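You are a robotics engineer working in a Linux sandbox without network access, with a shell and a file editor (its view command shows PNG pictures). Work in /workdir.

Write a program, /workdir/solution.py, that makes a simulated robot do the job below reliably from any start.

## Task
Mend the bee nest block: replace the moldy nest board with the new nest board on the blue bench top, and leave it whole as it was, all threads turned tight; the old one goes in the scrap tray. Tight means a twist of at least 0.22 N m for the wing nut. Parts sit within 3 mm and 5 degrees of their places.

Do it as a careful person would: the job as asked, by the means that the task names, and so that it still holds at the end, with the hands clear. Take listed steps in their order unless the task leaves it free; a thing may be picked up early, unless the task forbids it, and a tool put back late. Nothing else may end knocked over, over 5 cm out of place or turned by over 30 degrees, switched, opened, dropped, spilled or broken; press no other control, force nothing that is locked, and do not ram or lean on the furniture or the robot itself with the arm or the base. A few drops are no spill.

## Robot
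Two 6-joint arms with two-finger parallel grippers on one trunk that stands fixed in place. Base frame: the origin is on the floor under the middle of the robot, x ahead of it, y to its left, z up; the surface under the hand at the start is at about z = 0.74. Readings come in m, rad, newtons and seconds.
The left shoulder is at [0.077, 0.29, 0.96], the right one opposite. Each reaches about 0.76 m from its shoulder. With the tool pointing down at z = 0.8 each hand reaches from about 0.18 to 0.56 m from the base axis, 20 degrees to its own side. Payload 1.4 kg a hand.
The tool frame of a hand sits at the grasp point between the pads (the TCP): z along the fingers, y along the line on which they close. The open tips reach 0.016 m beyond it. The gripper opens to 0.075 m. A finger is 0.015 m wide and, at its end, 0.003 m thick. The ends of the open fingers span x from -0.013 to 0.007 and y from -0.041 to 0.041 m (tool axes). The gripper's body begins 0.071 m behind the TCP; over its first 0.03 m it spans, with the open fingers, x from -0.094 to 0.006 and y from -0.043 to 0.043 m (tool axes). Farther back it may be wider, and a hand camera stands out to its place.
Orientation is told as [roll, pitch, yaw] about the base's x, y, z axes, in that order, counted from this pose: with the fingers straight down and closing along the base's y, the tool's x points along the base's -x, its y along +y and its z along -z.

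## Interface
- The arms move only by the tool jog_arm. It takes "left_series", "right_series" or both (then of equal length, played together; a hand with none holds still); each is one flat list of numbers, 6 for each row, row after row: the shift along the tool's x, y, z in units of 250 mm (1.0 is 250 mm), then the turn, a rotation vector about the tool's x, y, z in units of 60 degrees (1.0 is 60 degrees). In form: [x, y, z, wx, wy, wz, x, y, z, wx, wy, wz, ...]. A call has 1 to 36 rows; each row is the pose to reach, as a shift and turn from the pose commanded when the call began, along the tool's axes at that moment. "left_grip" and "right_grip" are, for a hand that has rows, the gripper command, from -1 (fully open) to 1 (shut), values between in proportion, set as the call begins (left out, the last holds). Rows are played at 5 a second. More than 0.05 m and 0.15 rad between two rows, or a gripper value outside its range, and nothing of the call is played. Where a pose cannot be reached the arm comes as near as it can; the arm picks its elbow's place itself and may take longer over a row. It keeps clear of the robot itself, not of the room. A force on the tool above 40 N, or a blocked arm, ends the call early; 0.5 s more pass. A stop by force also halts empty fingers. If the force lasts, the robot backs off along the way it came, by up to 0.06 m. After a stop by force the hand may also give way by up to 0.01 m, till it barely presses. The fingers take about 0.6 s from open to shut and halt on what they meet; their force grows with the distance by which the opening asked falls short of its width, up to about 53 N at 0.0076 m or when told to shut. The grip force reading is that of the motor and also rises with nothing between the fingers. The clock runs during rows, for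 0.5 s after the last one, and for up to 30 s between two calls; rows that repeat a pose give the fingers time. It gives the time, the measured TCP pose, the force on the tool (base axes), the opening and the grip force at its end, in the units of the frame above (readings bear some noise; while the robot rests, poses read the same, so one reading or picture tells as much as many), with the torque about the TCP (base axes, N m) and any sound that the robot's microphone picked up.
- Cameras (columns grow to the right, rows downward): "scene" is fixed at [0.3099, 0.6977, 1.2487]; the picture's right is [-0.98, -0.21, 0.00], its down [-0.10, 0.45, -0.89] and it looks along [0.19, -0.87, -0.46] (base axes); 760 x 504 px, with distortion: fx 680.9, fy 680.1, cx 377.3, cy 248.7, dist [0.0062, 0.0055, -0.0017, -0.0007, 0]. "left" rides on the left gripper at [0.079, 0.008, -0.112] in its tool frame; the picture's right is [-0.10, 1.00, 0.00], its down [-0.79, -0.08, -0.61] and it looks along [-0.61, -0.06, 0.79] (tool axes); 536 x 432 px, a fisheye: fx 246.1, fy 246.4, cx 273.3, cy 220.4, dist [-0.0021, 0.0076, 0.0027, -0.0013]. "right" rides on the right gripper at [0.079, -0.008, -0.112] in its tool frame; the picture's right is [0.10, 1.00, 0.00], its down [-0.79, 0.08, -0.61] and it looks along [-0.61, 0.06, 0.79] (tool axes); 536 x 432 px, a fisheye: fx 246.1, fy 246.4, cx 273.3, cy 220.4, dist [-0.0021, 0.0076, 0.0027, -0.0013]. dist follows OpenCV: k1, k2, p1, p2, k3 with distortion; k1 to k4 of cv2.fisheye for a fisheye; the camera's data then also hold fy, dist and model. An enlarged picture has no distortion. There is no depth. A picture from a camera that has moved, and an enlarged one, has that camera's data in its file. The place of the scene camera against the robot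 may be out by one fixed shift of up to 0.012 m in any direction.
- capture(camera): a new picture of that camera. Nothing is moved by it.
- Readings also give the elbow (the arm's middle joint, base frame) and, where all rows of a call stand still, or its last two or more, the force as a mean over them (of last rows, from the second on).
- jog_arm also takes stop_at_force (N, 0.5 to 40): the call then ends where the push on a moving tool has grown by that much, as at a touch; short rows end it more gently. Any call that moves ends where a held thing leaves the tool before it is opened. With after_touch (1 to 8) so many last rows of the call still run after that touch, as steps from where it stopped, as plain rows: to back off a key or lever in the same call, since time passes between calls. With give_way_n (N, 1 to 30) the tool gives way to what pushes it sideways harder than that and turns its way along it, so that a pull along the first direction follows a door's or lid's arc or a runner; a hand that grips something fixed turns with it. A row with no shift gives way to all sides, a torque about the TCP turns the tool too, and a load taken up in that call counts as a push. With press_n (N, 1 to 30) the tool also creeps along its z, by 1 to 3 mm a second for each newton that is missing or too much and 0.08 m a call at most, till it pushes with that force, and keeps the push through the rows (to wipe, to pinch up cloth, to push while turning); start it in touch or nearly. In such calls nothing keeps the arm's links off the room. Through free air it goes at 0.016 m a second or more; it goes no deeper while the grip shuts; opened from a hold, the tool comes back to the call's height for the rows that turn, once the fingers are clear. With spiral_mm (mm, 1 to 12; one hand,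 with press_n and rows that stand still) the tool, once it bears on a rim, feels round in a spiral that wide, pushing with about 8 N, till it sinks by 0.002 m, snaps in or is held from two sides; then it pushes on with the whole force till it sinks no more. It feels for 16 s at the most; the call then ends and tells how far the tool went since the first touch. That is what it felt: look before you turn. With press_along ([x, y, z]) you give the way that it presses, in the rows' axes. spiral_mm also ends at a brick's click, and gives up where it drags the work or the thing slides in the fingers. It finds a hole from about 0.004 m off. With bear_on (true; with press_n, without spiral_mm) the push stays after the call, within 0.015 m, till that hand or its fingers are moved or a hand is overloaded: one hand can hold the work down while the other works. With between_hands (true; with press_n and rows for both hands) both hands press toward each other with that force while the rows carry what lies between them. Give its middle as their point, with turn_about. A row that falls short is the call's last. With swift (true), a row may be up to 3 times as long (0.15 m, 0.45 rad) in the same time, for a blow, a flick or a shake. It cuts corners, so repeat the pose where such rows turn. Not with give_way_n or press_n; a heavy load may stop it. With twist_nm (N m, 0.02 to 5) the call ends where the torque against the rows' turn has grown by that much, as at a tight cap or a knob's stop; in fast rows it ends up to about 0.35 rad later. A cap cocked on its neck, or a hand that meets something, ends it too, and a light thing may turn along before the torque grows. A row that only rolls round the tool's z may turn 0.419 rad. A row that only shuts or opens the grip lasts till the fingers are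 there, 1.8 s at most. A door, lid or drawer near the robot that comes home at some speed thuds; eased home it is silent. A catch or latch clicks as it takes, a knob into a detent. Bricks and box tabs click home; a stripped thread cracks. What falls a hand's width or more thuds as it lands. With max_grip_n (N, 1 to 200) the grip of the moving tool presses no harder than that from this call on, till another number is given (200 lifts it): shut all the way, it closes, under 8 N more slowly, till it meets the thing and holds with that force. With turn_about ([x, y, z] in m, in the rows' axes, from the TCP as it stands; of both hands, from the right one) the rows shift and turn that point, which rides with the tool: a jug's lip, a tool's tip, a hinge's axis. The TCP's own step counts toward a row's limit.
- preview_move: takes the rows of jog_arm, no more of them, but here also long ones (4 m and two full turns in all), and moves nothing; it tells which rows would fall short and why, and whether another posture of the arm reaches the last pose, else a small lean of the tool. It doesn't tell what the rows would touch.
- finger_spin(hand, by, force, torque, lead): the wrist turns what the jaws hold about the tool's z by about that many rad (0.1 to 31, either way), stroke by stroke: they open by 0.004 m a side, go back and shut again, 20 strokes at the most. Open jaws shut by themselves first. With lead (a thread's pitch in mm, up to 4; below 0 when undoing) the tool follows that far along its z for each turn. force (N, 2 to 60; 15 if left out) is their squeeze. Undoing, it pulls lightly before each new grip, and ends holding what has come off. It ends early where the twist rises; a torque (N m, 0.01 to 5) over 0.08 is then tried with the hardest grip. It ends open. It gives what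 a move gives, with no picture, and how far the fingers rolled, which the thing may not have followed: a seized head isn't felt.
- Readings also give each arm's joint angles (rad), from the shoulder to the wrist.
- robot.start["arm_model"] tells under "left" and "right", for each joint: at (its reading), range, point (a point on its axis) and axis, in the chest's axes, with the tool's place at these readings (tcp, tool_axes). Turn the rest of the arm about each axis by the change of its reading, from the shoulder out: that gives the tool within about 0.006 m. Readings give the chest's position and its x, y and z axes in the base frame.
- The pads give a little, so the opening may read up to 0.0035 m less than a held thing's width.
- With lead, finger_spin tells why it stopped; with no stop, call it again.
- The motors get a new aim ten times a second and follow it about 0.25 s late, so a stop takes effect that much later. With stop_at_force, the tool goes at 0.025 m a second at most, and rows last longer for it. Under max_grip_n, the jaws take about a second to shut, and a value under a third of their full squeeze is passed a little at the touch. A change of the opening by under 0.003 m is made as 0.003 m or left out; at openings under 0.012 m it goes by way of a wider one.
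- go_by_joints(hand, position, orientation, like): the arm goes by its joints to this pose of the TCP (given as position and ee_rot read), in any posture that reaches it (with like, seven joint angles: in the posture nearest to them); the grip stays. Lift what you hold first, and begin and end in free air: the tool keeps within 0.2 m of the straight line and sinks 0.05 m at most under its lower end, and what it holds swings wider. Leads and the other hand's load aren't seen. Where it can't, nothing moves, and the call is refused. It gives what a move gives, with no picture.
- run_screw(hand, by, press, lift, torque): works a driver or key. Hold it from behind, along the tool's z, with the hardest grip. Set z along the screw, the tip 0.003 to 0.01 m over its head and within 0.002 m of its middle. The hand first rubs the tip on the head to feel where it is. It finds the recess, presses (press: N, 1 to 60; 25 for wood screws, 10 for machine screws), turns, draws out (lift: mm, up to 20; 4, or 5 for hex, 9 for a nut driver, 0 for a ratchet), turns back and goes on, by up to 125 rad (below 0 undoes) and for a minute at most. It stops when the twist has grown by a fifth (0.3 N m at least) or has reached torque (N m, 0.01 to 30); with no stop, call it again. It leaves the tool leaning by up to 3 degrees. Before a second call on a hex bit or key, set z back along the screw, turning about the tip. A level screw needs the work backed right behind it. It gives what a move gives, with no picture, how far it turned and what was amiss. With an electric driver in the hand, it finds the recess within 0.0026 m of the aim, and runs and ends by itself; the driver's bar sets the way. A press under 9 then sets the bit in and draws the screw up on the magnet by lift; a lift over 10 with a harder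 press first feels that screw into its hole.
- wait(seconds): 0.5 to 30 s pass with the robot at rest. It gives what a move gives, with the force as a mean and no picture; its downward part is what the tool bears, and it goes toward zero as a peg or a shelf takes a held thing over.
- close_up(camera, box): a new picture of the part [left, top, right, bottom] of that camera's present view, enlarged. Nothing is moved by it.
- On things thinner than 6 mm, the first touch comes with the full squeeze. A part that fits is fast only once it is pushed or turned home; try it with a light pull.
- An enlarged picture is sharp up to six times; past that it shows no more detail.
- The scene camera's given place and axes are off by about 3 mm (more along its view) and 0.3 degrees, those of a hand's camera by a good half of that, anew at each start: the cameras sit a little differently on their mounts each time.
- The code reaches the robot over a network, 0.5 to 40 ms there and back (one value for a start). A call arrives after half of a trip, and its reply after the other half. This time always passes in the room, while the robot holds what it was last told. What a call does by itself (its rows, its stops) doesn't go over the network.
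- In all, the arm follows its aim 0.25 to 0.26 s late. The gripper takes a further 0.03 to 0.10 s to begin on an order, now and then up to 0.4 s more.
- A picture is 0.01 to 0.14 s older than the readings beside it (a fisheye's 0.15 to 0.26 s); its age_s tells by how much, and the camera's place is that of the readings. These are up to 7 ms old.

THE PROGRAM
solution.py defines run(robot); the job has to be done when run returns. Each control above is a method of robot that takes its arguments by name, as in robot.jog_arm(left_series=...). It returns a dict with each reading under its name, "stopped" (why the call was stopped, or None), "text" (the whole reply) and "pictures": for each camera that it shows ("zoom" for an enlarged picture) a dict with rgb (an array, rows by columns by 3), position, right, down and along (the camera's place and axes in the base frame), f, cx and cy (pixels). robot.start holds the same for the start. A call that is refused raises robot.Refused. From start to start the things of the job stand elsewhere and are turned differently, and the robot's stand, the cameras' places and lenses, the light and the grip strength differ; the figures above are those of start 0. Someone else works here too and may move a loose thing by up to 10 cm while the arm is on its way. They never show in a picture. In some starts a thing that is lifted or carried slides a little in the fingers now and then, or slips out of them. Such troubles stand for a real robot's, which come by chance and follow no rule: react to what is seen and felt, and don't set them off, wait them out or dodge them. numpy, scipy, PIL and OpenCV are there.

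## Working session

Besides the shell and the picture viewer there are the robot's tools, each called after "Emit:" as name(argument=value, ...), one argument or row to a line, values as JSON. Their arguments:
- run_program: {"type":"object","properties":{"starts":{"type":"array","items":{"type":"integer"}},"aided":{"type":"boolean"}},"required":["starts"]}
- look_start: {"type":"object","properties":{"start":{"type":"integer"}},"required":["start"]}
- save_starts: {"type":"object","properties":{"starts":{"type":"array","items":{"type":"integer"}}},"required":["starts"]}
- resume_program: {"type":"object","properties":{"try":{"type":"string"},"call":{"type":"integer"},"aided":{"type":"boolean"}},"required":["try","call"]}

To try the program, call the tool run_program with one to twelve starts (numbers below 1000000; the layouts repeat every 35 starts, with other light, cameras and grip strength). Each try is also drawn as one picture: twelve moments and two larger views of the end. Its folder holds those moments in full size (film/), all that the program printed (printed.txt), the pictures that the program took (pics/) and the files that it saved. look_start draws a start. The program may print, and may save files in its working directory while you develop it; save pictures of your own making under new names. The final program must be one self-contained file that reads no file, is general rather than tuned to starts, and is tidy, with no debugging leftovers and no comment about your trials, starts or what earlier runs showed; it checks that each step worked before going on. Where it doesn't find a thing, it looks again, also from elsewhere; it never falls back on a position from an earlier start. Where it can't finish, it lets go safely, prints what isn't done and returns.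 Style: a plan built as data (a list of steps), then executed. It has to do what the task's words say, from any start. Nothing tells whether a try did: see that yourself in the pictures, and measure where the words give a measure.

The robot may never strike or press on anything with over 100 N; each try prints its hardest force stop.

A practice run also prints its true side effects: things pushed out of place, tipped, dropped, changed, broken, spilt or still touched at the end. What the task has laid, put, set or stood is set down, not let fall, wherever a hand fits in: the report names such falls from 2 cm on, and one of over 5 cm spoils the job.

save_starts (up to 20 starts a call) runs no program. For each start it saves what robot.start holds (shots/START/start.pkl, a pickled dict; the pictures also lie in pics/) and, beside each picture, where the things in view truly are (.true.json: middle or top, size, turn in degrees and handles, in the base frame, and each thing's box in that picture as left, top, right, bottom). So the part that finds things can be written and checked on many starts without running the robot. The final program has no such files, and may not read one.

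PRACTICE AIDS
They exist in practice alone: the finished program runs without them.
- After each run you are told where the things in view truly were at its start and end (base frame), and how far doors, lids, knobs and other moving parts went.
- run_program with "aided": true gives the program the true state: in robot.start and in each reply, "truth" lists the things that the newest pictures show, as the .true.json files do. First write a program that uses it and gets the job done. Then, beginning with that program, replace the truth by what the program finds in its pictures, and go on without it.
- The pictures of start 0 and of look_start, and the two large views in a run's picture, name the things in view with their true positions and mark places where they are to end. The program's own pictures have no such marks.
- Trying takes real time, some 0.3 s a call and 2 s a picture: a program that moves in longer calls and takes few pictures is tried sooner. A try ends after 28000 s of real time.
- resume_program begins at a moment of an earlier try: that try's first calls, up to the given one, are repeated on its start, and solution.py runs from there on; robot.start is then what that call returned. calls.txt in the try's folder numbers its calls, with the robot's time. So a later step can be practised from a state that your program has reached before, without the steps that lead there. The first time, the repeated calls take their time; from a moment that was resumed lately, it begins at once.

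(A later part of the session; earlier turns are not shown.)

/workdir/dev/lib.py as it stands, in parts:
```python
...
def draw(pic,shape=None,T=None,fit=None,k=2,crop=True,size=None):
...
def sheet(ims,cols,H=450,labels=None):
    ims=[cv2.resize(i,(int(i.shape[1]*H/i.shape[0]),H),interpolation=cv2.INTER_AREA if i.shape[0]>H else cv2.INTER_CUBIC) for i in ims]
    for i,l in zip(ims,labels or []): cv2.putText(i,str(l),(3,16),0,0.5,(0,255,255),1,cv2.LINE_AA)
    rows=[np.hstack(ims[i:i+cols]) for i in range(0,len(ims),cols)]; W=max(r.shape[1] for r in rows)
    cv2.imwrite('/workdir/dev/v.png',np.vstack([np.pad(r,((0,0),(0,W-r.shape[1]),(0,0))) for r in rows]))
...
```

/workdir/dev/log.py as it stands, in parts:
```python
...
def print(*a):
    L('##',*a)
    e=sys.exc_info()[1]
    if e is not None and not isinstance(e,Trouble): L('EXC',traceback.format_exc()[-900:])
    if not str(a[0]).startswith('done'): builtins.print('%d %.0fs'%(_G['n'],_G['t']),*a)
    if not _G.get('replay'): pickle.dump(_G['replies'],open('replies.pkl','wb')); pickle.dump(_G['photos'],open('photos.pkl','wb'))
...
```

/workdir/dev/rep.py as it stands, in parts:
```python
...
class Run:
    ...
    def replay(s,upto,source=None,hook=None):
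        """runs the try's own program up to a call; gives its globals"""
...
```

Emit:
run_program(
  starts=[0,1,4,7,11,14],
  aided=true,
)

```text
start 0: the program ran to its end; ended at 444 s after 322 calls; force stops 0; side effects: none; picture: runs/018_start0/film.png
truly, at the start (base frame, m): nest board middle [0.455, 0.035, 0.769], turned -30.0 degrees; nest board middle [0.455, 0.035, 0.784], turned -30.0 degrees; nest board middle [0.565, 0.191, 0.747], turned -88.0 degrees; nest board middle [0.455, 0.035, 0.814], turned -30.0 degrees; nest board middle [0.455, 0.035, 0.829], turned -30.0 degrees; roof board middle [0.455, 0.035, 0.845], turned -30.0 degrees; wing nut middle [0.426, -0.015, 0.862], turned -30.0 degrees; wing nut middle [0.484, 0.085, 0.862], turned -30.0 degrees; moldy nest board middle [0.455, 0.035, 0.799], turned -30.0 degrees; scrap tray top [0.561, -0.2, 0.744], turned -118.0 degrees; nest block foot middle [0.455, 0.035, 0.804], turned -30.0 degrees; escape cone middle [0.32, -0.4, 0.766], turned -90.0 degrees; scrap tray middle [0.561, -0.2, 0.751], turned -118.0 degrees; escape cone middle [0.32, -0.47, 0.766], turned -90.0 degrees
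truly, at the end (base frame, m): nest board middle [0.456, 0.036, 0.769], turned -30.0 degrees; nest board middle [0.456, 0.036, 0.784], turned -30.0 degrees; nest board middle [0.565, 0.191, 0.747], turned -88.0 degrees; nest board middle [0.456, 0.036, 0.814], turned -30.0 degrees; nest board middle [0.456, 0.036, 0.829], turned -30.0 degrees; roof board middle [0.456, 0.036, 0.845], turned -30.0 degrees; wing nut middle [0.427, -0.014, 0.862], turned -30.0 degrees; wing nut middle [0.362, 0.319, 0.746], turned 166.0 degrees; moldy nest board middle [0.456, 0.036, 0.799], turned -30.0 degrees; scrap tray top [0.561, -0.2, 0.744], turned -118.0 degrees; escape cone middle [0.32, -0.4, 0.766], turned -90.0 degrees; escape cone middle [0.32, -0.47, 0.766], turned -90.0 degrees; mini hive roof middle [0.37, 0.65, 0.755], turned -90.0 degrees; short batten middle [0.507, -0.427, 0.749], turned 0.0 degrees; short batten middle [0.507, -0.48, 0.749], turned 0.0 degrees; frame feeder middle [0.55, 0.532, 0.795], turned -90.0 degrees
132 228s trying to drop: can't multiply sequence by non-int of type 'float'
158 259s trying to drop: can't multiply sequence by non-int of type 'float'
183 291s trying to drop: can't multiply sequence by non-int of type 'float'
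208 324s trying to drop: can't multiply sequence by non-int of type 'float'
234 357s trying to drop: can't multiply sequence by non-int of type 'float'
248 371s trying to drop: wing nut 1 is not where it was
283 403s trying to drop: wing nut 1 is not where it was
318 435s trying to drop: wing nut 1 is not where it was
318 435s not done: drop
322 444s end real 605 s

start 1: the program ran to its end; ended at 276 s after 183 calls; force stops 0; side effects: none; picture: runs/018_start1/film.png
truly, at the start (base frame, m): nest board middle [0.405, 0.085, 0.769], turned -30.0 degrees; nest board middle [0.405, 0.085, 0.784], turned -30.0 degrees; nest board middle [0.375, 0.272, 0.747], turned 116.0 degrees; nest board middle [0.405, 0.085, 0.814], turned -30.0 degrees; nest board middle [0.405, 0.085, 0.829], turned -30.0 degrees; roof board middle [0.405, 0.085, 0.845], turned -30.0 degrees; wing nut middle [0.376, 0.035, 0.862], turned -30.0 degrees; wing nut middle [0.434, 0.135, 0.862], turned -30.0 degrees; moldy nest board middle [0.405, 0.085, 0.799], turned -30.0 degrees; scrap tray top [0.394, -0.133, 0.744], turned -94.0 degrees; scrap tray middle [0.394, -0.133, 0.751], turned -94.0 degrees; nest block foot middle [0.405, 0.085, 0.804], turned -30.0 degrees; escape cone middle [0.27, -0.35, 0.766], turned -90.0 degrees; escape cone middle [0.27, -0.42, 0.766], turned -90.0 degrees; short batten middle [0.457, -0.377, 0.749], turned 0.0 degrees; frame feeder middle [0.5, 0.583, 0.795], turned -90.0 degrees
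truly, at the end (base frame, m): nest board middle [0.398, 0.088, 0.769], turned -26.0 degrees; nest board middle [0.398, 0.088, 0.784], turned -26.0 degrees; nest board middle [0.375, 0.272, 0.747], turned 116.0 degrees; nest board middle [0.398, 0.088, 0.814], turned -26.0 degrees; nest board middle [0.398, 0.088, 0.829], turned -26.0 degrees; roof board middle [0.398, 0.088, 0.845], turned -26.0 degrees; wing nut middle [0.372, 0.036, 0.862], turned -26.0 degrees; wing nut middle [0.523, 0.235, 0.746], turned -59.0 degrees; moldy nest board middle [0.398, 0.088, 0.799], turned -26.0 degrees; scrap tray top [0.394, -0.133, 0.744], turned -94.0 degrees; escape cone middle [0.27, -0.42, 0.766], turned -90.0 degrees; escape cone middle [0.27, -0.35, 0.766], turned -90.0 degrees; short batten middle [0.457, -0.43, 0.749], turned 0.0 degrees; short batten middle [0.457, -0.377, 0.749], turned 0.0 degrees; frame feeder middle [0.5, 0.583, 0.795], turned -90.0 degrees; mini hive roof middle [0.32, 0.7, 0.755], turned -90.0 degrees
145 240s trying to drop: can't multiply sequence by non-int of type 'float'
168 254s trying to drop: there is no free spot within reach for wing nut 1
170 261s trying to drop: there is no free spot within reach for wing nut 1
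172 263s trying to drop: there is no free spot within reach for wing nut 1
174 265s trying to drop: there is no free spot within reach for wing nut 1
176 267s trying to drop: there is no free spot within reach for wing nut 1
178 269s trying to drop: there is no free spot within reach for wing nut 1
180 271s trying to drop: there is no free spot within reach for wing nut 1
180 271s not done: drop
183 276s end real 379 s

start 4: the program ran to its end; ended at 464 s after 354 calls; force stops 0; side effects: none; picture: runs/018_start4/film.png
truly, at the start (base frame, m): nest board middle [0.405, -0.065, 0.769], turned -30.0 degrees; nest board middle [0.405, -0.065, 0.784], turned -30.0 degrees; nest board middle [0.436, 0.206, 0.747], turned -149.0 degrees; nest board middle [0.405, -0.065, 0.814], turned -30.0 degrees; nest board middle [0.405, -0.065, 0.829], turned -30.0 degrees; roof board middle [0.405, -0.065, 0.845], turned -30.0 degrees; wing nut middle [0.376, -0.115, 0.862], turned -30.0 degrees; wing nut middle [0.434, -0.015, 0.862], turned -30.0 degrees; moldy nest board middle [0.405, -0.065, 0.799], turned -30.0 degrees; scrap tray top [0.424, -0.326, 0.744], turned -100.0 degrees; nest block foot middle [0.405, -0.065, 0.804], turned -30.0 degrees; scrap tray middle [0.424, -0.326, 0.751], turned -100.0 degrees; escape cone middle [0.27, -0.5, 0.766], turned -90.0 degrees
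truly, at the end (base frame, m): nest board middle [0.409, -0.07, 0.769], turned -33.0 degrees; nest board middle [0.409, -0.07, 0.784], turned -33.0 degrees; nest board middle [0.436, 0.206, 0.747], turned -149.0 degrees; nest board middle [0.409, -0.07, 0.814], turned -33.0 degrees; nest board middle [0.409, -0.07, 0.829], turned -33.0 degrees; roof board middle [0.409, -0.07, 0.845], turned -33.0 degrees; wing nut middle [0.378, -0.118, 0.862], turned -33.0 degrees; wing nut middle [0.305, 0.124, 0.746], turned -146.0 degrees; moldy nest board middle [0.409, -0.07, 0.799], turned -33.0 degrees; scrap tray top [0.424, -0.326, 0.744], turned -100.0 degrees; escape cone middle [0.27, -0.5, 0.766], turned -90.0 degrees; escape cone middle [0.27, -0.57, 0.766], turned -90.0 degrees; mini hive roof middle [0.32, 0.55, 0.755], turned -90.0 degrees; scrap tray middle [0.424, -0.326, 0.751], turned -100.0 degrees; mini frame middle [0.5, 0.477, 0.795], turned -90.0 degrees; frame feeder middle [0.5, 0.432, 0.795], turned -90.0 degrees
131 232s trying to drop: can't multiply sequence by non-int of type 'float'
156 262s trying to drop: can't multiply sequence by non-int of type 'float'
189 298s trying to drop: can't multiply sequence by non-int of type 'float'
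209 326s trying to drop: can't multiply sequence by non-int of type 'float'
245 359s trying to drop: wing nut 1 is not where it was
280 391s trying to drop: wing nut 1 is not where it was
315 422s trying to drop: wing nut 1 is not where it was
350 455s trying to drop: wing nut 1 is not where it was
350 455s not done: drop
354 464s end real 691 s

start 7: the program ran to its end; ended at 260 s after 163 calls; force stops 0; side effects: none; picture: runs/018_start7/film.png
truly, at the start (base frame, m): nest board middle [0.405, -0.015, 0.769], turned -30.0 degrees; nest board middle [0.405, -0.015, 0.784], turned -30.0 degrees; nest board middle [0.419, 0.199, 0.747], turned 138.0 degrees; nest board middle [0.405, -0.015, 0.814], turned -30.0 degrees; nest board middle [0.405, -0.015, 0.829], turned -30.0 degrees; roof board middle [0.405, -0.015, 0.845], turned -30.0 degrees; wing nut middle [0.376, -0.065, 0.862], turned -30.0 degrees; wing nut middle [0.434, 0.035, 0.862], turned -30.0 degrees; moldy nest board middle [0.405, -0.015, 0.799], turned -30.0 degrees; scrap tray top [0.355, -0.292, 0.744], turned -77.0 degrees; scrap tray middle [0.355, -0.292, 0.751], turned -77.0 degrees; nest block foot middle [0.405, -0.015, 0.804], turned -30.0 degrees; escape cone middle [0.27, -0.45, 0.766], turned -90.0 degrees; short batten middle [0.457, -0.477, 0.749], turned 0.0 degrees; escape cone middle [0.27, -0.52, 0.766], turned -90.0 degrees; leaflet middle [0.667, 0.062, 0.873], turned -99.0 degrees
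truly, at the end (base frame, m): nest board middle [0.406, -0.014, 0.769], turned -30.0 degrees; nest board middle [0.406, -0.014, 0.784], turned -30.0 degrees; nest board middle [0.419, 0.199, 0.747], turned 138.0 degrees; nest board middle [0.406, -0.014, 0.814], turned -30.0 degrees; nest board middle [0.406, -0.014, 0.829], turned -30.0 degrees; roof board middle [0.406, -0.014, 0.845], turned -30.0 degrees; wing nut middle [0.377, -0.064, 0.862], turned -30.0 degrees; wing nut middle [0.467, 0.118, 0.746], turned -42.0 degrees; moldy nest board middle [0.406, -0.014, 0.799], turned -30.0 degrees; scrap tray top [0.355, -0.292, 0.744], turned -77.0 degrees; escape cone middle [0.27, -0.45, 0.766], turned -90.0 degrees; escape cone middle [0.27, -0.52, 0.766], turned -90.0 degrees; scrap tray middle [0.355, -0.292, 0.751], turned -77.0 degrees; mini hive roof middle [0.32, 0.6, 0.755], turned -90.0 degrees; frame feeder middle [0.5, 0.482, 0.795], turned -90.0 degrees; short batten middle [0.457, -0.477, 0.749], turned 0.0 degrees
130 222s trying to drop: can't multiply sequence by non-int of type 'float'
141 226s trying to drop: there is no free spot within reach for wing nut 1
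144 235s trying to drop: there is no free spot within reach for wing nut 1
147 239s trying to drop: there is no free spot within reach for wing nut 1
150 242s trying to drop: there is no free spot within reach for wing nut 1
153 245s trying to drop: there is no free spot within reach for wing nut 1
156 249s trying to drop: there is no free spot within reach for wing nut 1
159 252s trying to drop: there is no free spot within reach for wing nut 1
159 252s not done: drop
163 260s end real 355 s

start 11: the program ran to its end; ended at 262 s after 172 calls; force stops 0; side effects: none; picture: runs/018_start11/film.png
truly, at the start (base frame, m): nest board middle [0.405, 0.035, 0.769], turned -30.0 degrees; nest board middle [0.405, 0.035, 0.784], turned -30.0 degrees; nest board middle [0.317, 0.278, 0.747], turned -7.0 degrees; nest board middle [0.405, 0.035, 0.814], turned -30.0 degrees; nest board middle [0.405, 0.035, 0.829], turned -30.0 degrees; roof board middle [0.405, 0.035, 0.845], turned -30.0 degrees; wing nut middle [0.376, -0.015, 0.862], turned -30.0 degrees; wing nut middle [0.434, 0.085, 0.862], turned -30.0 degrees; moldy nest board middle [0.405, 0.035, 0.799], turned -30.0 degrees; scrap tray top [0.351, -0.242, 0.744], turned -79.0 degrees; scrap tray middle [0.351, -0.242, 0.751], turned -79.0 degrees; nest block foot middle [0.405, 0.035, 0.804], turned -30.0 degrees; escape cone middle [0.27, -0.4, 0.766], turned -90.0 degrees; escape cone middle [0.27, -0.47, 0.766], turned -90.0 degrees; short batten middle [0.457, -0.427, 0.749], turned 0.0 degrees
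truly, at the end (base frame, m): nest board middle [0.399, 0.038, 0.769], turned -26.0 degrees; nest board middle [0.399, 0.038, 0.784], turned -26.0 degrees; nest board middle [0.317, 0.278, 0.747], turned -7.0 degrees; nest board middle [0.399, 0.038, 0.814], turned -26.0 degrees; nest board middle [0.399, 0.038, 0.829], turned -26.0 degrees; roof board middle [0.399, 0.038, 0.845], turned -26.0 degrees; wing nut middle [0.374, -0.014, 0.862], turned -26.0 degrees; wing nut middle [0.441, 0.176, 0.746], turned -30.0 degrees; moldy nest board middle [0.399, 0.038, 0.799], turned -26.0 degrees; scrap tray top [0.351, -0.242, 0.744], turned -79.0 degrees; escape cone middle [0.27, -0.4, 0.766], turned -90.0 degrees; escape cone middle [0.27, -0.47, 0.766], turned -90.0 degrees; scrap tray middle [0.351, -0.242, 0.751], turned -79.0 degrees; short batten middle [0.457, -0.427, 0.749], turned 0.0 degrees; mini hive roof middle [0.32, 0.65, 0.755], turned -90.0 degrees; short batten middle [0.457, -0.48, 0.749], turned 0.0 degrees
134 228s trying to drop: can't multiply sequence by non-int of type 'float'
157 241s trying to drop: there is no free spot within reach for wing nut 1
159 248s trying to drop: there is no free spot within reach for wing nut 1
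161 250s trying to drop: there is no free spot within reach for wing nut 1
163 252s trying to drop: there is no free spot within reach for wing nut 1
165 254s trying to drop: there is no free spot within reach for wing nut 1
167 256s trying to drop: there is no free spot within reach for wing nut 1
169 258s trying to drop: there is no free spot within reach for wing nut 1
169 258s not done: drop
172 262s end real 370 s

start 14: the program ran to its end; ended at 483 s after 324 calls; force stops 0; side effects: none; picture: runs/018_start14/film.png
truly, at the start (base frame, m): nest board middle [0.505, 0.085, 0.769], turned -30.0 degrees; nest board middle [0.505, 0.085, 0.784], turned -30.0 degrees; nest board middle [0.451, 0.322, 0.747], turned 76.0 degrees; nest board middle [0.505, 0.085, 0.814], turned -30.0 degrees; nest board middle [0.505, 0.085, 0.829], turned -30.0 degrees; roof board middle [0.505, 0.085, 0.845], turned -30.0 degrees; wing nut middle [0.476, 0.035, 0.862], turned -30.0 degrees; wing nut middle [0.534, 0.135, 0.862], turned -30.0 degrees; moldy nest board middle [0.505, 0.085, 0.799], turned -30.0 degrees; scrap tray top [0.537, -0.199, 0.744], turned -92.0 degrees; nest block foot middle [0.505, 0.085, 0.804], turned -30.0 degrees; escape cone middle [0.37, -0.35, 0.766], turned -90.0 degrees; scrap tray middle [0.537, -0.199, 0.751], turned -92.0 degrees; escape cone middle [0.37, -0.42, 0.766], turned -90.0 degrees
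truly, at the end (base frame, m): nest board middle [0.484, 0.085, 0.769], turned -33.0 degrees; nest board middle [0.484, 0.085, 0.784], turned -33.0 degrees; nest board middle [0.451, 0.322, 0.747], turned 76.0 degrees; nest board middle [0.484, 0.085, 0.814], turned -33.0 degrees; nest board middle [0.484, 0.085, 0.829], turned -33.0 degrees; roof board middle [0.484, 0.085, 0.845], turned -33.0 degrees; wing nut middle [0.452, 0.036, 0.862], turned -33.0 degrees; wing nut middle [0.37, 0.262, 0.749], turned 131.0 degrees; moldy nest board middle [0.484, 0.085, 0.799], turned -33.0 degrees; scrap tray top [0.537, -0.199, 0.744], turned -92.0 degrees; escape cone middle [0.37, -0.42, 0.766], turned -90.0 degrees; escape cone middle [0.37, -0.35, 0.766], turned -90.0 degrees; long batten middle [0.347, -0.735, 0.749], turned -90.0 degrees; short batten middle [0.557, -0.43, 0.749], turned 0.0 degrees; short batten middle [0.557, -0.377, 0.749], turned 0.0 degrees; mini hive roof middle [0.42, 0.7, 0.755], turned -90.0 degrees
160 276s trying to drop: can't multiply sequence by non-int of type 'float'
183 304s trying to drop: can't multiply sequence by non-int of type 'float'
205 331s trying to drop: can't multiply sequence by non-int of type 'float'
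229 364s trying to drop: can't multiply sequence by non-int of type 'float'
252 394s trying to drop: can't multiply sequence by non-int of type 'float'
275 423s trying to drop: can't multiply sequence by non-int of type 'float'
297 449s trying to drop: can't multiply sequence by non-int of type 'float'
320 476s trying to drop: can't multiply sequence by non-int of type 'float'
320 476s not done: drop
324 483s end real 631 s
```

```bash
cd /workdir/runs; grep -A14 -m1 EXC 018_start1/log.txt; awk '$1>=122' 018_start1/log.txt | grep -v '^ *File\|^    [a-z]\|^Trace\|^Type\|^$\|\^\^' | cut -c1-200 | head -90
```

```text
 145  240.2 EXC Traceback (most recent call last):
  File "solution.py", line 1961, in execute
    action(*things)
    ~~~~~~^^^^^^^^^
  File "solution.py", line 2075, in _drop
    L('DROPPED', _fmt(part.pose()), [(t['name'], np.round(t['centre'] * 1e3), t['yaw'], t['tilt']) for t in _G['truth'] if 'wing nut' in t['name'] and 'centre' in t])
                                                          ~~~~~~~~~~~~^~~~~
TypeError: can't multiply sequence by non-int of type 'float'

 146  241.2  lose wing nut 1 (505.2 219.1 837.6 | 120.4 t26.0) -> (505.2 219.1 740.0 | 120.4 t0.0) 
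 147  243.7     line l go [ 0.   0.  65.6] err [-0.3  0.1 -0.5 -1.5 -4.  -0. ]
 150  244.7    fit the block l q 0.65 n 474 d [-2.8 -2.1 -0.8 -7.8 -2.   3.4] sd [0.5 0.2 0.7 2.6 3.6 1.8] 
 150  244.7    learn s 5 (390.0 82.5 740.0 | 63.0 t0.0) TRUE d[ 8.   5.5 -0.5] yaw 1 tilt 0 
 150  244.7  spot? the block left True (390.0 82.5 740.0 | 63.0 t0.0) TRUE d[ 8.   5.5 -0.5] yaw 1 tilt 0
 151  244.7    fit wing nut 1 l q 0.16 n 153 d [ -2.9   8.1  -0.3   3.9  -3.4 239.9] sd [ 1.   0.7  2.8 16.5 14.7 14.3] FAILED
 122  212.0    fit wing nut 1 l q 0.63 n 118 d [-0.2  0.  -0.2  3.9  1.6  2.1] sd [0.3 0.1 0.3 5.3 4.2 2.3] 
 122  212.0   held wing nut 1 moved [-0.2  0.  -0.2  3.9  1.6  2.1] w 11.5 (500.9 219.9 782.5 | 120.1 t0.3) TRUE d[ 6.2  7.1 -1. ] yaw 1 tilt 0
 123  213.8     line l go [ -0.8   0.1 -20.4] err [-1.  -0.1  0.7  0.9  5.  -0. ]
 124  215.5     line l go [  1.    0.1 -16.7] err [-0.3 -0.4  1.  -0.   4.  -0. ]
 125  217.7     line l go [  0.3   0.4 -11. ] err [-0.1 -0.5  3.7 -0.3  2.7 -0.1]
 127  220.3     grip 75 -> 74.9 F 0.1 moved [ 0.1 -0.   0.1 -0.  -0.2  0. ]
 128  222.5     line l go [ 0.  0. 40.] err [-0.7  0.1 -1.8  1.3  7.   0.4]
 129  222.5    fit wing nut 1 l q 0.51 n 149 d [ 0.1 -0.1  0.7 -3.6  6.1  2.2] sd [0.5 0.1 0.7 5.1 5.4 2.5] 
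 129  222.5    learn s 0 (499.8 219.5 740.0 | 120.1 t0.0) TRUE d[ 6.2  7.5 -0.5] yaw 1 tilt 0 
 129  222.5 ## done: take off wing nut 1
 129  222.5  spot wing nut 1 0.99 left grasp (2.1 -0.0 19.8 | -0.0 t170.0) (500.0 220.0 740.0 | 120.0 t0.0)
 130  225.0   travel l (495.0 221.3 798.7 | 120.2 t170.3) err [-3.8  0.  -1.1 -0.1 12.5  0. ]
 131  225.0    fit wing nut 1 l q 0.46 n 153 d [-1.  -1.1  1.   0.3  7.5 -2.3] sd [0.5 0.1 0.7 5.2 6.  2.3] 
 131  225.0    learn s 0 (501.0 219.3 740.0 | 120.0 t0.0) TRUE d[ 5.   7.7 -0.5] yaw 1 tilt 0 
 132  226.9     line l go [  5.2  -0.3 -16.7] err [-0.8  0.3 -1.   3.5  4.1 -2.1]
 133  226.9    fit wing nut 1 l q 0.44 n 148 d [0.7 0.5 0.7 0.7 7.5 6.2] sd [0.5 0.1 0.6 4.9 4.7 2.2] FAILED
 134  226.9    fit wing nut 1 l q 0.43 n 148 d [ 0.7  0.5  0.6 -0.5  6.3  5.9] sd [0.5 0.1 0.6 5.1 5.1 2.2] 
 134  226.9    learn s 0 (500.2 219.7 740.0 | 120.3 t0.0) TRUE d[ 5.8  7.3 -0.5] yaw 1 tilt 0 
 135  229.1     line l go [  0.    0.1 -20.9] err [ 1.2 -0.6  1.4 -2.  -5.5 -2.8]
 136  229.1    fit wing nut 1 l q 0.45 n 152 d [0.2 0.3 0.6 1.2 6.4 0.1] sd [0.3 0.1 0.4 4.9 3.7 2.2] FAILED
 137  229.1    fit wing nut 1 l q 0.46 n 152 d [ 0.2  0.2  0.7  0.5  7.1 -0.2] sd [0.3 0.1 0.3 4.8 3.8 2.2] 
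 137  229.1    learn s 0 (499.9 219.7 740.0 | 120.3 t0.0) TRUE d[ 6.1  7.3 -0.5] yaw 1 tilt 0 
 138  230.9     line l go [-1.5  0.6 -1.4] err [-0.8  0.4 -0.1  2.6  2.1 -0. ]
 139  232.2     grip 0 -> 11.8 F 55.6 moved [-0.8  0.1  0.1  0.1  3.1  0. ]
 140  234.4     line l go [ 0.  0. 35.] err [-0.9  0.2 -2.   0.8  4.4 -0.1]
 141  234.4    fit wing nut 1 l q 0.41 n 134 d [-0.6  0.3  1.2  5.6  6.9  0.8] sd [0.5 0.1 0.5 6.3 4.5 2.5] FAILED
 142  234.4    fit wing nut 1 l q 0.39 n 134 d [-0.6  0.3  1.1  4.2  6.4 -1.5] sd [0.5 0.1 0.5 6.7 4.6 2.8] 
 142  234.4   held wing nut 1 moved [-0.6  0.3  1.1  4.2  6.4 -1.5] w 11.8 (497.9 218.7 774.2 | 120.2 t0.5) TRUE d[7.1 7.2 0.3] yaw 1 tilt 0
 143  236.7   travel l (490.8 219.1 822.4 | 116.4 t153.4) err [-0.8 -0.3  0.6 -4.3  0.9  4.2]
 144  238.1     grip 75 -> 74.9 F 0.0 moved [  4.2  -0.5   2.2  -0.5 -19.1   2.5]
 145  240.2     line l go [ 0.  0. 30.] err [ 0.5 -0.2 -0.5 -0.9 -2.   0.2]
 145  240.2 ## trying to drop: can't multiply sequence by non-int of type 'float'
 145  240.2 EXC Traceback (most recent call last):
    L('DROPPED', _fmt(part.pose()), [(t['name'], np.round(t['centre'] * 1e3), t['yaw'], t['tilt']) for t in _G['truth'] if 'wing nut' in t['name'] and 'centre' in t])
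                                                          ~~~~~~~~~~~~^~~~~
 146  241.2  lose wing nut 1 (505.2 219.1 837.6 | 120.4 t26.0) -> (505.2 219.1 740.0 | 120.4 t0.0) 
 147  243.7     line l go [ 0.   0.  65.6] err [-0.3  0.1 -0.5 -1.5 -4.  -0. ]
 150  244.7    fit the block l q 0.65 n 474 d [-2.8 -2.1 -0.8 -7.8 -2.   3.4] sd [0.5 0.2 0.7 2.6 3.6 1.8] 
 150  244.7    learn s 5 (390.0 82.5 740.0 | 63.0 t0.0) TRUE d[ 8.   5.5 -0.5] yaw 1 tilt 0 
 150  244.7  spot? the block left True (390.0 82.5 740.0 | 63.0 t0.0) TRUE d[ 8.   5.5 -0.5] yaw 1 tilt 0
 151  244.7    fit wing nut 1 l q 0.16 n 153 d [ -2.9   8.1  -0.3   3.9  -3.4 239.9] sd [ 1.   0.7  2.8 16.5 14.7 14.3] FAILED
 152  244.7    fit wing nut 1 l q 0.14 n 146 d [-3.1  0.4 -1.5 -7.7  1.7 10.9] sd [ 2.7  1.3  2.7 15.9 15.2 12.6] FAILED
 153  244.7    fit wing nut 1 l q 0.14 n 144 d [   1.3   -0.9    0.8    4.2    1.  -136.3] sd [ 1.8  1.3  2.4 16.2 15.4 10.7] FAILED
 154  244.7    fit wing nut 1 l q 0.24 n 146 d [ 4.2 -2.7 -2.7  0.5 -7.7 34.5] sd [ 2.2  1.   2.2 16.2 12.7  9.5] FAILED
 155  244.7    fit wing nut 1~ l q 0.21 n 127 d [  -7.1   -0.6    1.6 -229.9  198.1   89.1] sd [ 0.4  2.   2.9 22.8 35.8 16.9] FAILED
 156  244.7    fit wing nut 1~ l q 0.24 n 115 d [  -3.    -9.4    1.8 -100.   497.5 -134.5] sd [ 1.   0.8  3.2 55.6 55.4 20.8] FAILED
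 157  244.7    fit wing nut 1~ l q 0.22 n 109 d [  -5.    -7.7    3.1 -310.3  244.2  -65.7] sd [ 1.7  1.2  2.8 37.8 48.3 18.4] FAILED
 158  244.7    fit wing nut 1~ l q 0.40 n 102 d [   1.9   -2.5   -1.6  -24.5 -140.    75.3] sd [ 1.5  2.5  2.3 14.4 22.4 12.3] FAILED
 158  244.7  spot? wing nut 1 left False  
 159  254.0   travel l (297.4 168.7 1003.5 | 179.9 t162.4) err [ 0.9 -1.3  2.1 -5.2 -9.8 -2.8]
 161  254.0    fit the block l q 0.67 n 420 d [ 0.8 -0.4 -0.1  2.1  3.2 -2.5] sd [0.1 0.2 0.2 1.6 1.8 1.7] 
 161  254.0    learn s 3 (390.6 83.1 740.0 | 62.9 t0.0) TRUE d[ 7.4  4.9 -0.5] yaw 1 tilt 0 
 161  254.0  spot? the block left True (390.6 83.1 740.0 | 62.9 t0.0) TRUE d[ 7.4  4.9 -0.5] yaw 1 tilt 0
 162  254.0    fit wing nut 1 l q 0.24 n 129 d [  -3.6   -1.2   -1.4    1.    -3.5 -249. ] sd [ 1.5  2.5  3.  16.9 15.6 26.3] FAILED
 163  254.0    fit wing nut 1 l q 0.24 n 155 d [ 0.6 -0.  -0.4 -6.  -0.5 15.3] sd [ 1.3  3.5  2.4 18.7 16.3 36.3] FAILED
 164  254.0    fit wing nut 1 l q 0.32 n 21 d [   1.7    0.7   -0.4   -0.5   -3.2 -111.9] sd [  1.    3.4   3.4  19.9  19.5 110.8] FAILED
 165  254.0    fit wing nut 1 l q 0.19 n 141 d [ -1.    0.   -0.3   1.4   4.7 307.5] sd [ 3.6  1.9  2.7 17.4 15.8 17.5] FAILED
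 166  254.0    fit wing nut 1~ l q 0.28 n 85 d [ -3.   -0.2   1.4 330.5 -59.9  36.8] sd [ 3.2  1.3  2.8 33.5 36.7 22.5] FAILED
 167  254.0    fit wing nut 1~ l q 0.30 n 107 d [ 13.2  -5.2  -0.2  89.   30.2 -28.1] sd [ 1.2  4.3  2.3 14.7 34.  15.8] FAILED
 168  254.0    fit wing nut 1~ l q 0.48 n 104 d [  -3.5    1.8    1.5 -258.5   53.  -427.2] sd [ 2.2  1.5  2.  15.3 17.7 14.8] 
 168  254.0    learn s 1 (516.3 230.0 740.0 | -149.8 t0.0) TRUE d[ 6.7  5.  -0.5] yaw 1 tilt 90 
 168  254.0  spot? wing nut 1 left True (516.3 230.0 740.0 | -149.8 t0.0) TRUE d[ 6.7  5.  -0.5] yaw 1 tilt 90
 168  254.0 ## trying to drop: there is no free spot within reach for wing nut 1
 170  261.4 ## trying to drop: there is no free spot within reach for wing nut 1
 172  263.3 ## trying to drop: there is no free spot within reach for wing nut 1
 174  265.2 ## trying to drop: there is no free spot within reach for wing nut 1
 176  267.1 ## trying to drop: there is no free spot within reach for wing nut 1
 178  269.0 ## trying to drop: there is no free spot within reach for wing nut 1
 180  270.9 ## trying to drop: there is no free spot within reach for wing nut 1
 180  270.9 ## not done: drop
 183  275.8 ## done: take the hands away
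 183  275.8 ## end real 379 s
```

```bash
cd /workdir/runs; for s in 0 4 7 11 14; do echo == $s; grep -E "spot\?.*nut|lose|## trying|learn.*tilt (9|1[01]|[2-8][0-9])" 018_start$s/log.txt | cut -c1-150 | head -34; done
```

```text
== 0
 132  228.3 ## trying to drop: can't multiply sequence by non-int of type 'float'
 133  229.3  lose wing nut 1 (361.2 119.1 825.2 | 40.1 t24.6) -> (361.2 119.1 740.0 | 40.1 t0.0) 
 145  231.7    learn s 1 (347.0 135.9 740.0 | -49.4 t0.0) TRUE d[ 1.   4.1 -0.5] yaw 0 tilt 90 
 145  231.7  spot? wing nut 1 left True (347.0 135.9 740.0 | -49.4 t0.0) TRUE d[ 1.   4.1 -0.5] yaw 0 tilt 90
 147  241.7    learn s 1 (347.4 134.9 740.0 | -49.9 t0.0) TRUE d[ 0.6  5.1 -0.5] yaw 1 tilt 90 
 149  243.6    learn s 1 (347.8 134.6 740.0 | -49.8 t0.0) TRUE d[ 0.2  5.4 -0.5] yaw 1 tilt 90 
 151  245.6    learn s 1 (347.5 134.8 740.0 | -49.6 t0.0) TRUE d[ 0.5  5.2 -0.5] yaw 1 tilt 90 
 158  258.6 ## trying to drop: can't multiply sequence by non-int of type 'float'
 159  259.5  lose wing nut 1 (339.5 140.0 826.7 | -0.2 t25.0) -> (339.5 140.0 740.0 | -0.2 t0.0) 
 170  263.3    learn s 1 (355.6 179.1 740.0 | -96.8 t0.0) TRUE d[ 1.4  5.9 -0.5] yaw 2 tilt 90 
 170  263.3  spot? wing nut 1 left True (355.6 179.1 740.0 | -96.8 t0.0) TRUE d[ 1.4  5.9 -0.5] yaw 2 tilt 90
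 172  272.9    learn s 2 (357.2 180.1 740.0 | -96.8 t0.0) TRUE d[-0.2  4.9 -0.5] yaw 2 tilt 90 
 174  274.7    learn s 1 (357.6 180.0 740.0 | -96.7 t0.0) TRUE d[-0.6  5.  -0.5] yaw 2 tilt 90 
 176  276.7    learn s 1 (357.7 179.9 740.0 | -96.6 t0.0) TRUE d[-0.7  5.1 -0.5] yaw 2 tilt 90 
 183  290.9 ## trying to drop: can't multiply sequence by non-int of type 'float'
 184  291.8  lose wing nut 1 (360.7 179.0 825.1 | 0.0 t25.0) -> (360.7 179.0 740.0 | 0.0 t0.0) 
 195  295.6    learn s 1 (382.0 228.1 740.0 | -127.6 t0.0) TRUE d[ 1.   7.9 -0.5] yaw 1 tilt 90 
 195  295.6  spot? wing nut 1 left True (382.0 228.1 740.0 | -127.6 t0.0) TRUE d[ 1.   7.9 -0.5] yaw 1 tilt 90
 197  304.4    learn s 2 (384.4 228.6 740.0 | -127.6 t0.0) TRUE d[-1.4  7.4 -0.5] yaw 1 tilt 90 
 199  306.3    learn s 1 (384.6 228.6 740.0 | -127.5 t0.0) TRUE d[-1.6  7.4 -0.5] yaw 1 tilt 90 
 201  308.3    learn s 1 (384.7 228.8 740.0 | -127.6 t0.0) TRUE d[-1.7  7.2 -0.5] yaw 1 tilt 90 
 208  324.4 ## trying to drop: can't multiply sequence by non-int of type 'float'
 209  325.4  lose wing nut 1 (381.9 219.3 825.2 | 60.1 t24.7) -> (381.9 219.3 740.0 | 60.1 t0.0) 
 219  328.2    learn s 1 (344.0 259.4 740.0 | -27.2 t0.0) TRUE d[-0.   2.6 -0.5] yaw 0 tilt 90 
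 219  328.2  spot? wing nut 1 left True (344.0 259.4 740.0 | -27.2 t0.0) TRUE d[-0.   2.6 -0.5] yaw 0 tilt 90
 221  337.1    learn s 1 (345.1 259.3 740.0 | -27.8 t0.0) TRUE d[-1.1  2.7 -0.5] yaw 1 tilt 90 
 223  338.9    learn s 1 (345.4 259.0 740.0 | -27.8 t0.0) TRUE d[-1.4  3.  -0.5] yaw 1 tilt 90 
 225  340.9    learn s 1 (345.3 258.9 740.0 | -27.7 t0.0) TRUE d[-1.3  3.1 -0.5] yaw 1 tilt 90 
 234  356.6 ## trying to drop: can't multiply sequence by non-int of type 'float'
 235  357.5  lose wing nut 1 (340.7 259.6 824.8 | -0.2 t24.8) -> (340.7 259.6 740.0 | -0.2 t0.0) 
 245  361.4    learn s 1 (362.0 309.7 740.0 | -105.7 t0.0) TRUE d[-0.   9.3 -0.5] yaw 2 tilt 117 
 245  361.4  spot? wing nut 1 left True (362.0 309.7 740.0 | -105.7 t0.0) TRUE d[-0.   9.3 -0.5] yaw 2 tilt 117
 248  370.9 ## trying to drop: wing nut 1 is not where it was
 261  376.4  spot? wing nut 1 left False  
== 4
 131  232.4 ## trying to drop: can't multiply sequence by non-int of type 'float'
 132  233.3  lose wing nut 1 (316.1 63.5 816.0 | 40.2 t26.3) -> (316.1 63.5 740.0 | 40.2 t0.0) 
 144  236.2    learn s 1 (303.7 80.0 740.0 | -36.4 t0.0) TRUE d[17.3 -1.  -0.5] yaw 0 tilt 90 
 144  236.2  spot? wing nut 1 left True (303.7 80.0 740.0 | -36.4 t0.0) TRUE d[17.3 -1.  -0.5] yaw 0 tilt 90
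 146  246.1    learn s 1 (303.7 79.0 740.0 | -35.5 t0.0) TRUE d[17.3  0.  -0.5] yaw -1 tilt 90 
 148  247.9    learn s 1 (303.4 78.7 740.0 | -35.5 t0.0) TRUE d[17.6  0.3 -0.5] yaw -1 tilt 90 
 150  250.0    learn s 1 (303.3 79.0 740.0 | -35.5 t0.0) TRUE d[17.7  0.  -0.5] yaw -1 tilt 90 
 156  261.6 ## trying to drop: can't multiply sequence by non-int of type 'float'
 157  262.6  lose wing nut 1 (299.3 81.2 813.6 | -0.0 t25.0) -> (299.3 81.2 740.0 | -0.0 t0.0) 
 169  266.6  spot? wing nut 1 left False  
 177  275.9    learn s 1 (304.0 76.4 740.0 | -2.1 t0.0) TRUE d[13.  -1.4 -0.5] yaw 0 tilt 90 
 177  275.9  spot? wing nut 1 left True (304.0 76.4 740.0 | -2.1 t0.0) TRUE d[13.  -1.4 -0.5] yaw 0 tilt 90
 179  283.8    learn s 2 (302.2 76.6 740.0 | -1.8 t0.0) TRUE d[14.8 -1.6 -0.5] yaw -0 tilt 90 
 181  285.6    learn s 1 (301.9 77.0 740.0 | -1.8 t0.0) TRUE d[15.1 -2.  -0.5] yaw -0 tilt 90 
 183  287.7    learn s 1 (301.7 77.2 740.0 | -1.8 t0.0) TRUE d[15.3 -2.2 -0.5] yaw -0 tilt 90 
 189  298.4 ## trying to drop: can't multiply sequence by non-int of type 'float'
 190  299.4  lose wing nut 1 (300.5 79.8 814.5 | 0.2 t24.8) -> (300.5 79.8 740.0 | 0.2 t0.0) 
 197  303.4  spot? wing nut 1 left True (297.8 94.4 740.0 | -88.2 t0.0) TRUE d[17.2 -2.4 -0.5] yaw -1 tilt 0
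 209  325.9 ## trying to drop: can't multiply sequence by non-int of type 'float'
 210  326.9  lose wing nut 1 (300.5 98.2 814.2 | 19.9 t24.8) -> (300.5 98.2 740.0 | 19.9 t0.0) 
 222  330.9  spot? wing nut 1 left False  
 233  340.2  spot? wing nut 1 left False  
 242  350.0    learn s 3 (295.7 121.6 740.0 | -55.5 t0.0) TRUE d[ 9.3  2.4 -0.5] yaw -1 tilt 117 
 242  350.0  spot? wing nut 1 left True (295.7 121.6 740.0 | -55.5 t0.0) TRUE d[ 9.3  2.4 -0.5] yaw -1 tilt 117
 245  358.9 ## trying to drop: wing nut 1 is not where it was
 258  364.6  spot? wing nut 1 left False  
 269  374.3  spot? wing nut 1 left False  
 277  383.2    learn s 3 (295.8 122.0 740.0 | -55.2 t0.0) TRUE d[ 9.2  2.  -0.5] yaw -1 tilt 117 
 277  383.2  spot? wing nut 1 left True (295.8 122.0 740.0 | -55.2 t0.0) TRUE d[ 9.2  2.  -0.5] yaw -1 tilt 117
 280  390.6 ## trying to drop: wing nut 1 is not where it was
 293  396.2  spot? wing nut 1 left False  
 304  406.0  spot? wing nut 1 left False  
 312  414.6    learn s 3 (295.6 122.2 740.0 | -55.7 t0.0) TRUE d[ 9.4  1.8 -0.5] yaw -0 tilt 117 
 312  414.6  spot? wing nut 1 left True (295.6 122.2 740.0 | -55.7 t0.0) TRUE d[ 9.4  1.8 -0.5] yaw -0 tilt 117
== 7
 130  221.9 ## trying to drop: can't multiply sequence by non-int of type 'float'
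 131  222.8  lose wing nut 1 (480.8 141.0 817.0 | 139.7 t24.8) -> (480.8 141.0 740.0 | 139.7 t0.0) 
 141  226.5    learn s 2 (464.9 124.0 740.0 | 48.8 t0.0) TRUE d[ 2.1 -6.  -0.5] yaw -1 tilt 117 
 141  226.5  spot? wing nut 1 left True (464.9 124.0 740.0 | 48.8 t0.0) TRUE d[ 2.1 -6.  -0.5] yaw -1 tilt 117
 141  226.5 ## trying to drop: there is no free spot within reach for wing nut 1
 144  235.2 ## trying to drop: there is no free spot within reach for wing nut 1
 147  238.6 ## trying to drop: there is no free spot within reach for wing nut 1
 150  242.1 ## trying to drop: there is no free spot within reach for wing nut 1
 153  245.4 ## trying to drop: there is no free spot within reach for wing nut 1
 156  248.8 ## trying to drop: there is no free spot within reach for wing nut 1
 159  252.0 ## trying to drop: there is no free spot within reach for wing nut 1
== 11
 134  227.6 ## trying to drop: can't multiply sequence by non-int of type 'float'
 135  228.5  lose wing nut 1 (459.3 201.5 831.7 | 160.1 t25.0) -> (459.3 201.5 740.0 | 160.1 t0.0) 
 147  232.2  spot? wing nut 1 left False  
 157  241.3    learn s 2 (449.2 177.1 740.0 | 60.0 t0.0) TRUE d[-8.2 -1.1 -0.5] yaw 0 tilt 117 
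 157  241.3  spot? wing nut 1 left True (449.2 177.1 740.0 | 60.0 t0.0) TRUE d[-8.2 -1.1 -0.5] yaw 0 tilt 117
 157  241.3 ## trying to drop: there is no free spot within reach for wing nut 1
 159  248.3 ## trying to drop: there is no free spot within reach for wing nut 1
 161  250.2 ## trying to drop: there is no free spot within reach for wing nut 1
 163  252.1 ## trying to drop: there is no free spot within reach for wing nut 1
 165  253.9 ## trying to drop: there is no free spot within reach for wing nut 1
 167  255.8 ## trying to drop: there is no free spot within reach for wing nut 1
 169  257.6 ## trying to drop: there is no free spot within reach for wing nut 1
== 14
 160  275.9 ## trying to drop: can't multiply sequence by non-int of type 'float'
 161  276.8  lose wing nut 1 (398.8 201.3 815.8 | 40.1 t25.5) -> (398.8 201.3 740.0 | 40.1 t0.0) 
 171  280.3    learn s 1 (385.3 215.7 740.0 | -32.0 t0.0) TRUE d[ 1.7  6.3 -0.5] yaw 1 tilt 90 
 171  280.3  spot? wing nut 1 left True (385.3 215.7 740.0 | -32.0 t0.0) TRUE d[ 1.7  6.3 -0.5] yaw 1 tilt 90
 173  288.2    learn s 1 (385.9 215.1 740.0 | -31.2 t0.0) TRUE d[ 1.1  6.9 -0.5] yaw 0 tilt 90 
 175  290.0    learn s 1 (385.9 215.1 740.0 | -31.2 t0.0) TRUE d[ 1.1  6.9 -0.5] yaw 0 tilt 90 
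 177  292.0    learn s 1 (385.8 215.3 740.0 | -31.3 t0.0) TRUE d[ 1.2  6.7 -0.5] yaw 0 tilt 90 
 183  304.0 ## trying to drop: can't multiply sequence by non-int of type 'float'
 184  304.9  lose wing nut 1 (380.9 219.1 815.3 | 40.0 t25.0) -> (380.9 219.1 740.0 | 40.0 t0.0) 
 193  308.9    learn s 1 (383.5 219.1 740.0 | 39.6 t0.0) TRUE d[ 0.5  2.9 -0.5] yaw 2 tilt 90 
 193  308.9  spot? wing nut 1 left True (383.5 219.1 740.0 | 39.6 t0.0) TRUE d[ 0.5  2.9 -0.5] yaw 2 tilt 90
 195  315.6    learn s 1 (383.6 217.6 740.0 | 40.4 t0.0) TRUE d[ 0.4  4.4 -0.5] yaw 2 tilt 90 
 197  317.4    learn s 1 (383.6 217.4 740.0 | 40.5 t0.0) TRUE d[ 0.4  4.6 -0.5] yaw 2 tilt 90 
 199  319.4    learn s 1 (383.5 217.3 740.0 | 40.5 t0.0) TRUE d[ 0.5  4.7 -0.5] yaw 1 tilt 90 
 205  330.6 ## trying to drop: can't multiply sequence by non-int of type 'float'
 206  331.6  lose wing nut 1 (379.3 219.7 816.3 | 0.0 t25.2) -> (379.3 219.7 740.0 | 0.0 t0.0) 
 217  335.6    learn s 1 (402.4 255.7 740.0 | -138.7 t0.0) TRUE d[-0.4  7.3 -0.5] yaw 1 tilt 90 
 217  335.6  spot? wing nut 1 left True (402.4 255.7 740.0 | -138.7 t0.0) TRUE d[-0.4  7.3 -0.5] yaw 1 tilt 90
 219  344.5    learn s 2 (403.8 255.6 740.0 | -138.8 t0.0) TRUE d[-1.8  7.4 -0.5] yaw 1 tilt 90 
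 221  346.3    learn s 1 (404.0 255.5 740.0 | -138.8 t0.0) TRUE d[-2.   7.5 -0.5] yaw 1 tilt 90 
 223  348.3    learn s 1 (403.9 255.5 740.0 | -138.8 t0.0) TRUE d[-1.9  7.5 -0.5] yaw 1 tilt 90 
 229  363.6 ## trying to drop: can't multiply sequence by non-int of type 'float'
 230  364.5  lose wing nut 1 (404.0 218.6 816.9 | 60.1 t24.4) -> (404.0 218.6 740.0 | 60.1 t0.0) 
 240  367.4    learn s 1 (393.8 252.6 740.0 | -107.3 t0.0) TRUE d[-0.8  5.4 -0.5] yaw 1 tilt 90 
 240  367.4  spot? wing nut 1 left True (393.8 252.6 740.0 | -107.3 t0.0) TRUE d[-0.8  5.4 -0.5] yaw 1 tilt 90
 242  375.6    learn s 1 (395.2 252.5 740.0 | -107.5 t0.0) TRUE d[-2.2  5.5 -0.5] yaw 1 tilt 90 
 244  377.4    learn s 1 (395.3 252.3 740.0 | -107.3 t0.0) TRUE d[-2.3  5.7 -0.5] yaw 1 tilt 90 
 246  379.4    learn s 1 (395.3 252.1 740.0 | -107.4 t0.0) TRUE d[-2.3  5.9 -0.5] yaw 1 tilt 90 
 252  394.5 ## trying to drop: can't multiply sequence by non-int of type 'float'
 253  395.4  lose wing nut 1 (399.2 220.3 814.9 | 79.9 t25.2) -> (399.2 220.3 740.0 | 79.9 t0.0) 
 263  398.1    learn s 1 (375.7 245.2 740.0 | -59.1 t0.0) TRUE d[ 1.3  6.8 -0.5] yaw 1 tilt 90 
 263  398.1  spot? wing nut 1 left True (375.7 245.2 740.0 | -59.1 t0.0) TRUE d[ 1.3  6.8 -0.5] yaw 1 tilt 90
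 265  407.5    learn s 1 (376.1 246.1 740.0 | -58.4 t0.0) TRUE d[ 0.9  5.9 -0.5] yaw 0 tilt 90 
 267  409.3    learn s 1 (376.3 246.3 740.0 | -58.3 t0.0) TRUE d[ 0.7  5.7 -0.5] yaw 0 tilt 90 
```

```bash
cd /workdir/dev; cat > a.py <<'E'
from rep import *
ims=[];lab=[]
for name,upto in(('018_start1',170),('018_start4',250),('018_start11',160),('018_start0',250)):
    R=Run(name)
    def hook(G):
        def h(s,arm,thing,T,spread,b,r):
            if thing.kind=='toppled' and b and b[0].quality>.33 and len(b[0].hits)>40:
                ims.append(draw(b[1],fit=b[0],k=1)); lab.append('%s %d %.2f'%(name[9:],G['_G']['n'],b[0].quality))
        G['_G']['hook']=h
    R.replay(upto,hook=hook)
print(len(ims)); idx=np.linspace(0,len(ims)-1,min(24,len(ims))).astype(int)
sheet([ims[i] for i in idx],6,H=280,labels=[lab[i] for i in idx])
E
time python3 a.py 2>&1 | grep -v trying | tail
```

```text
31
real	2m34.377s
user	4m32.028s
sys	0m1.647s
```

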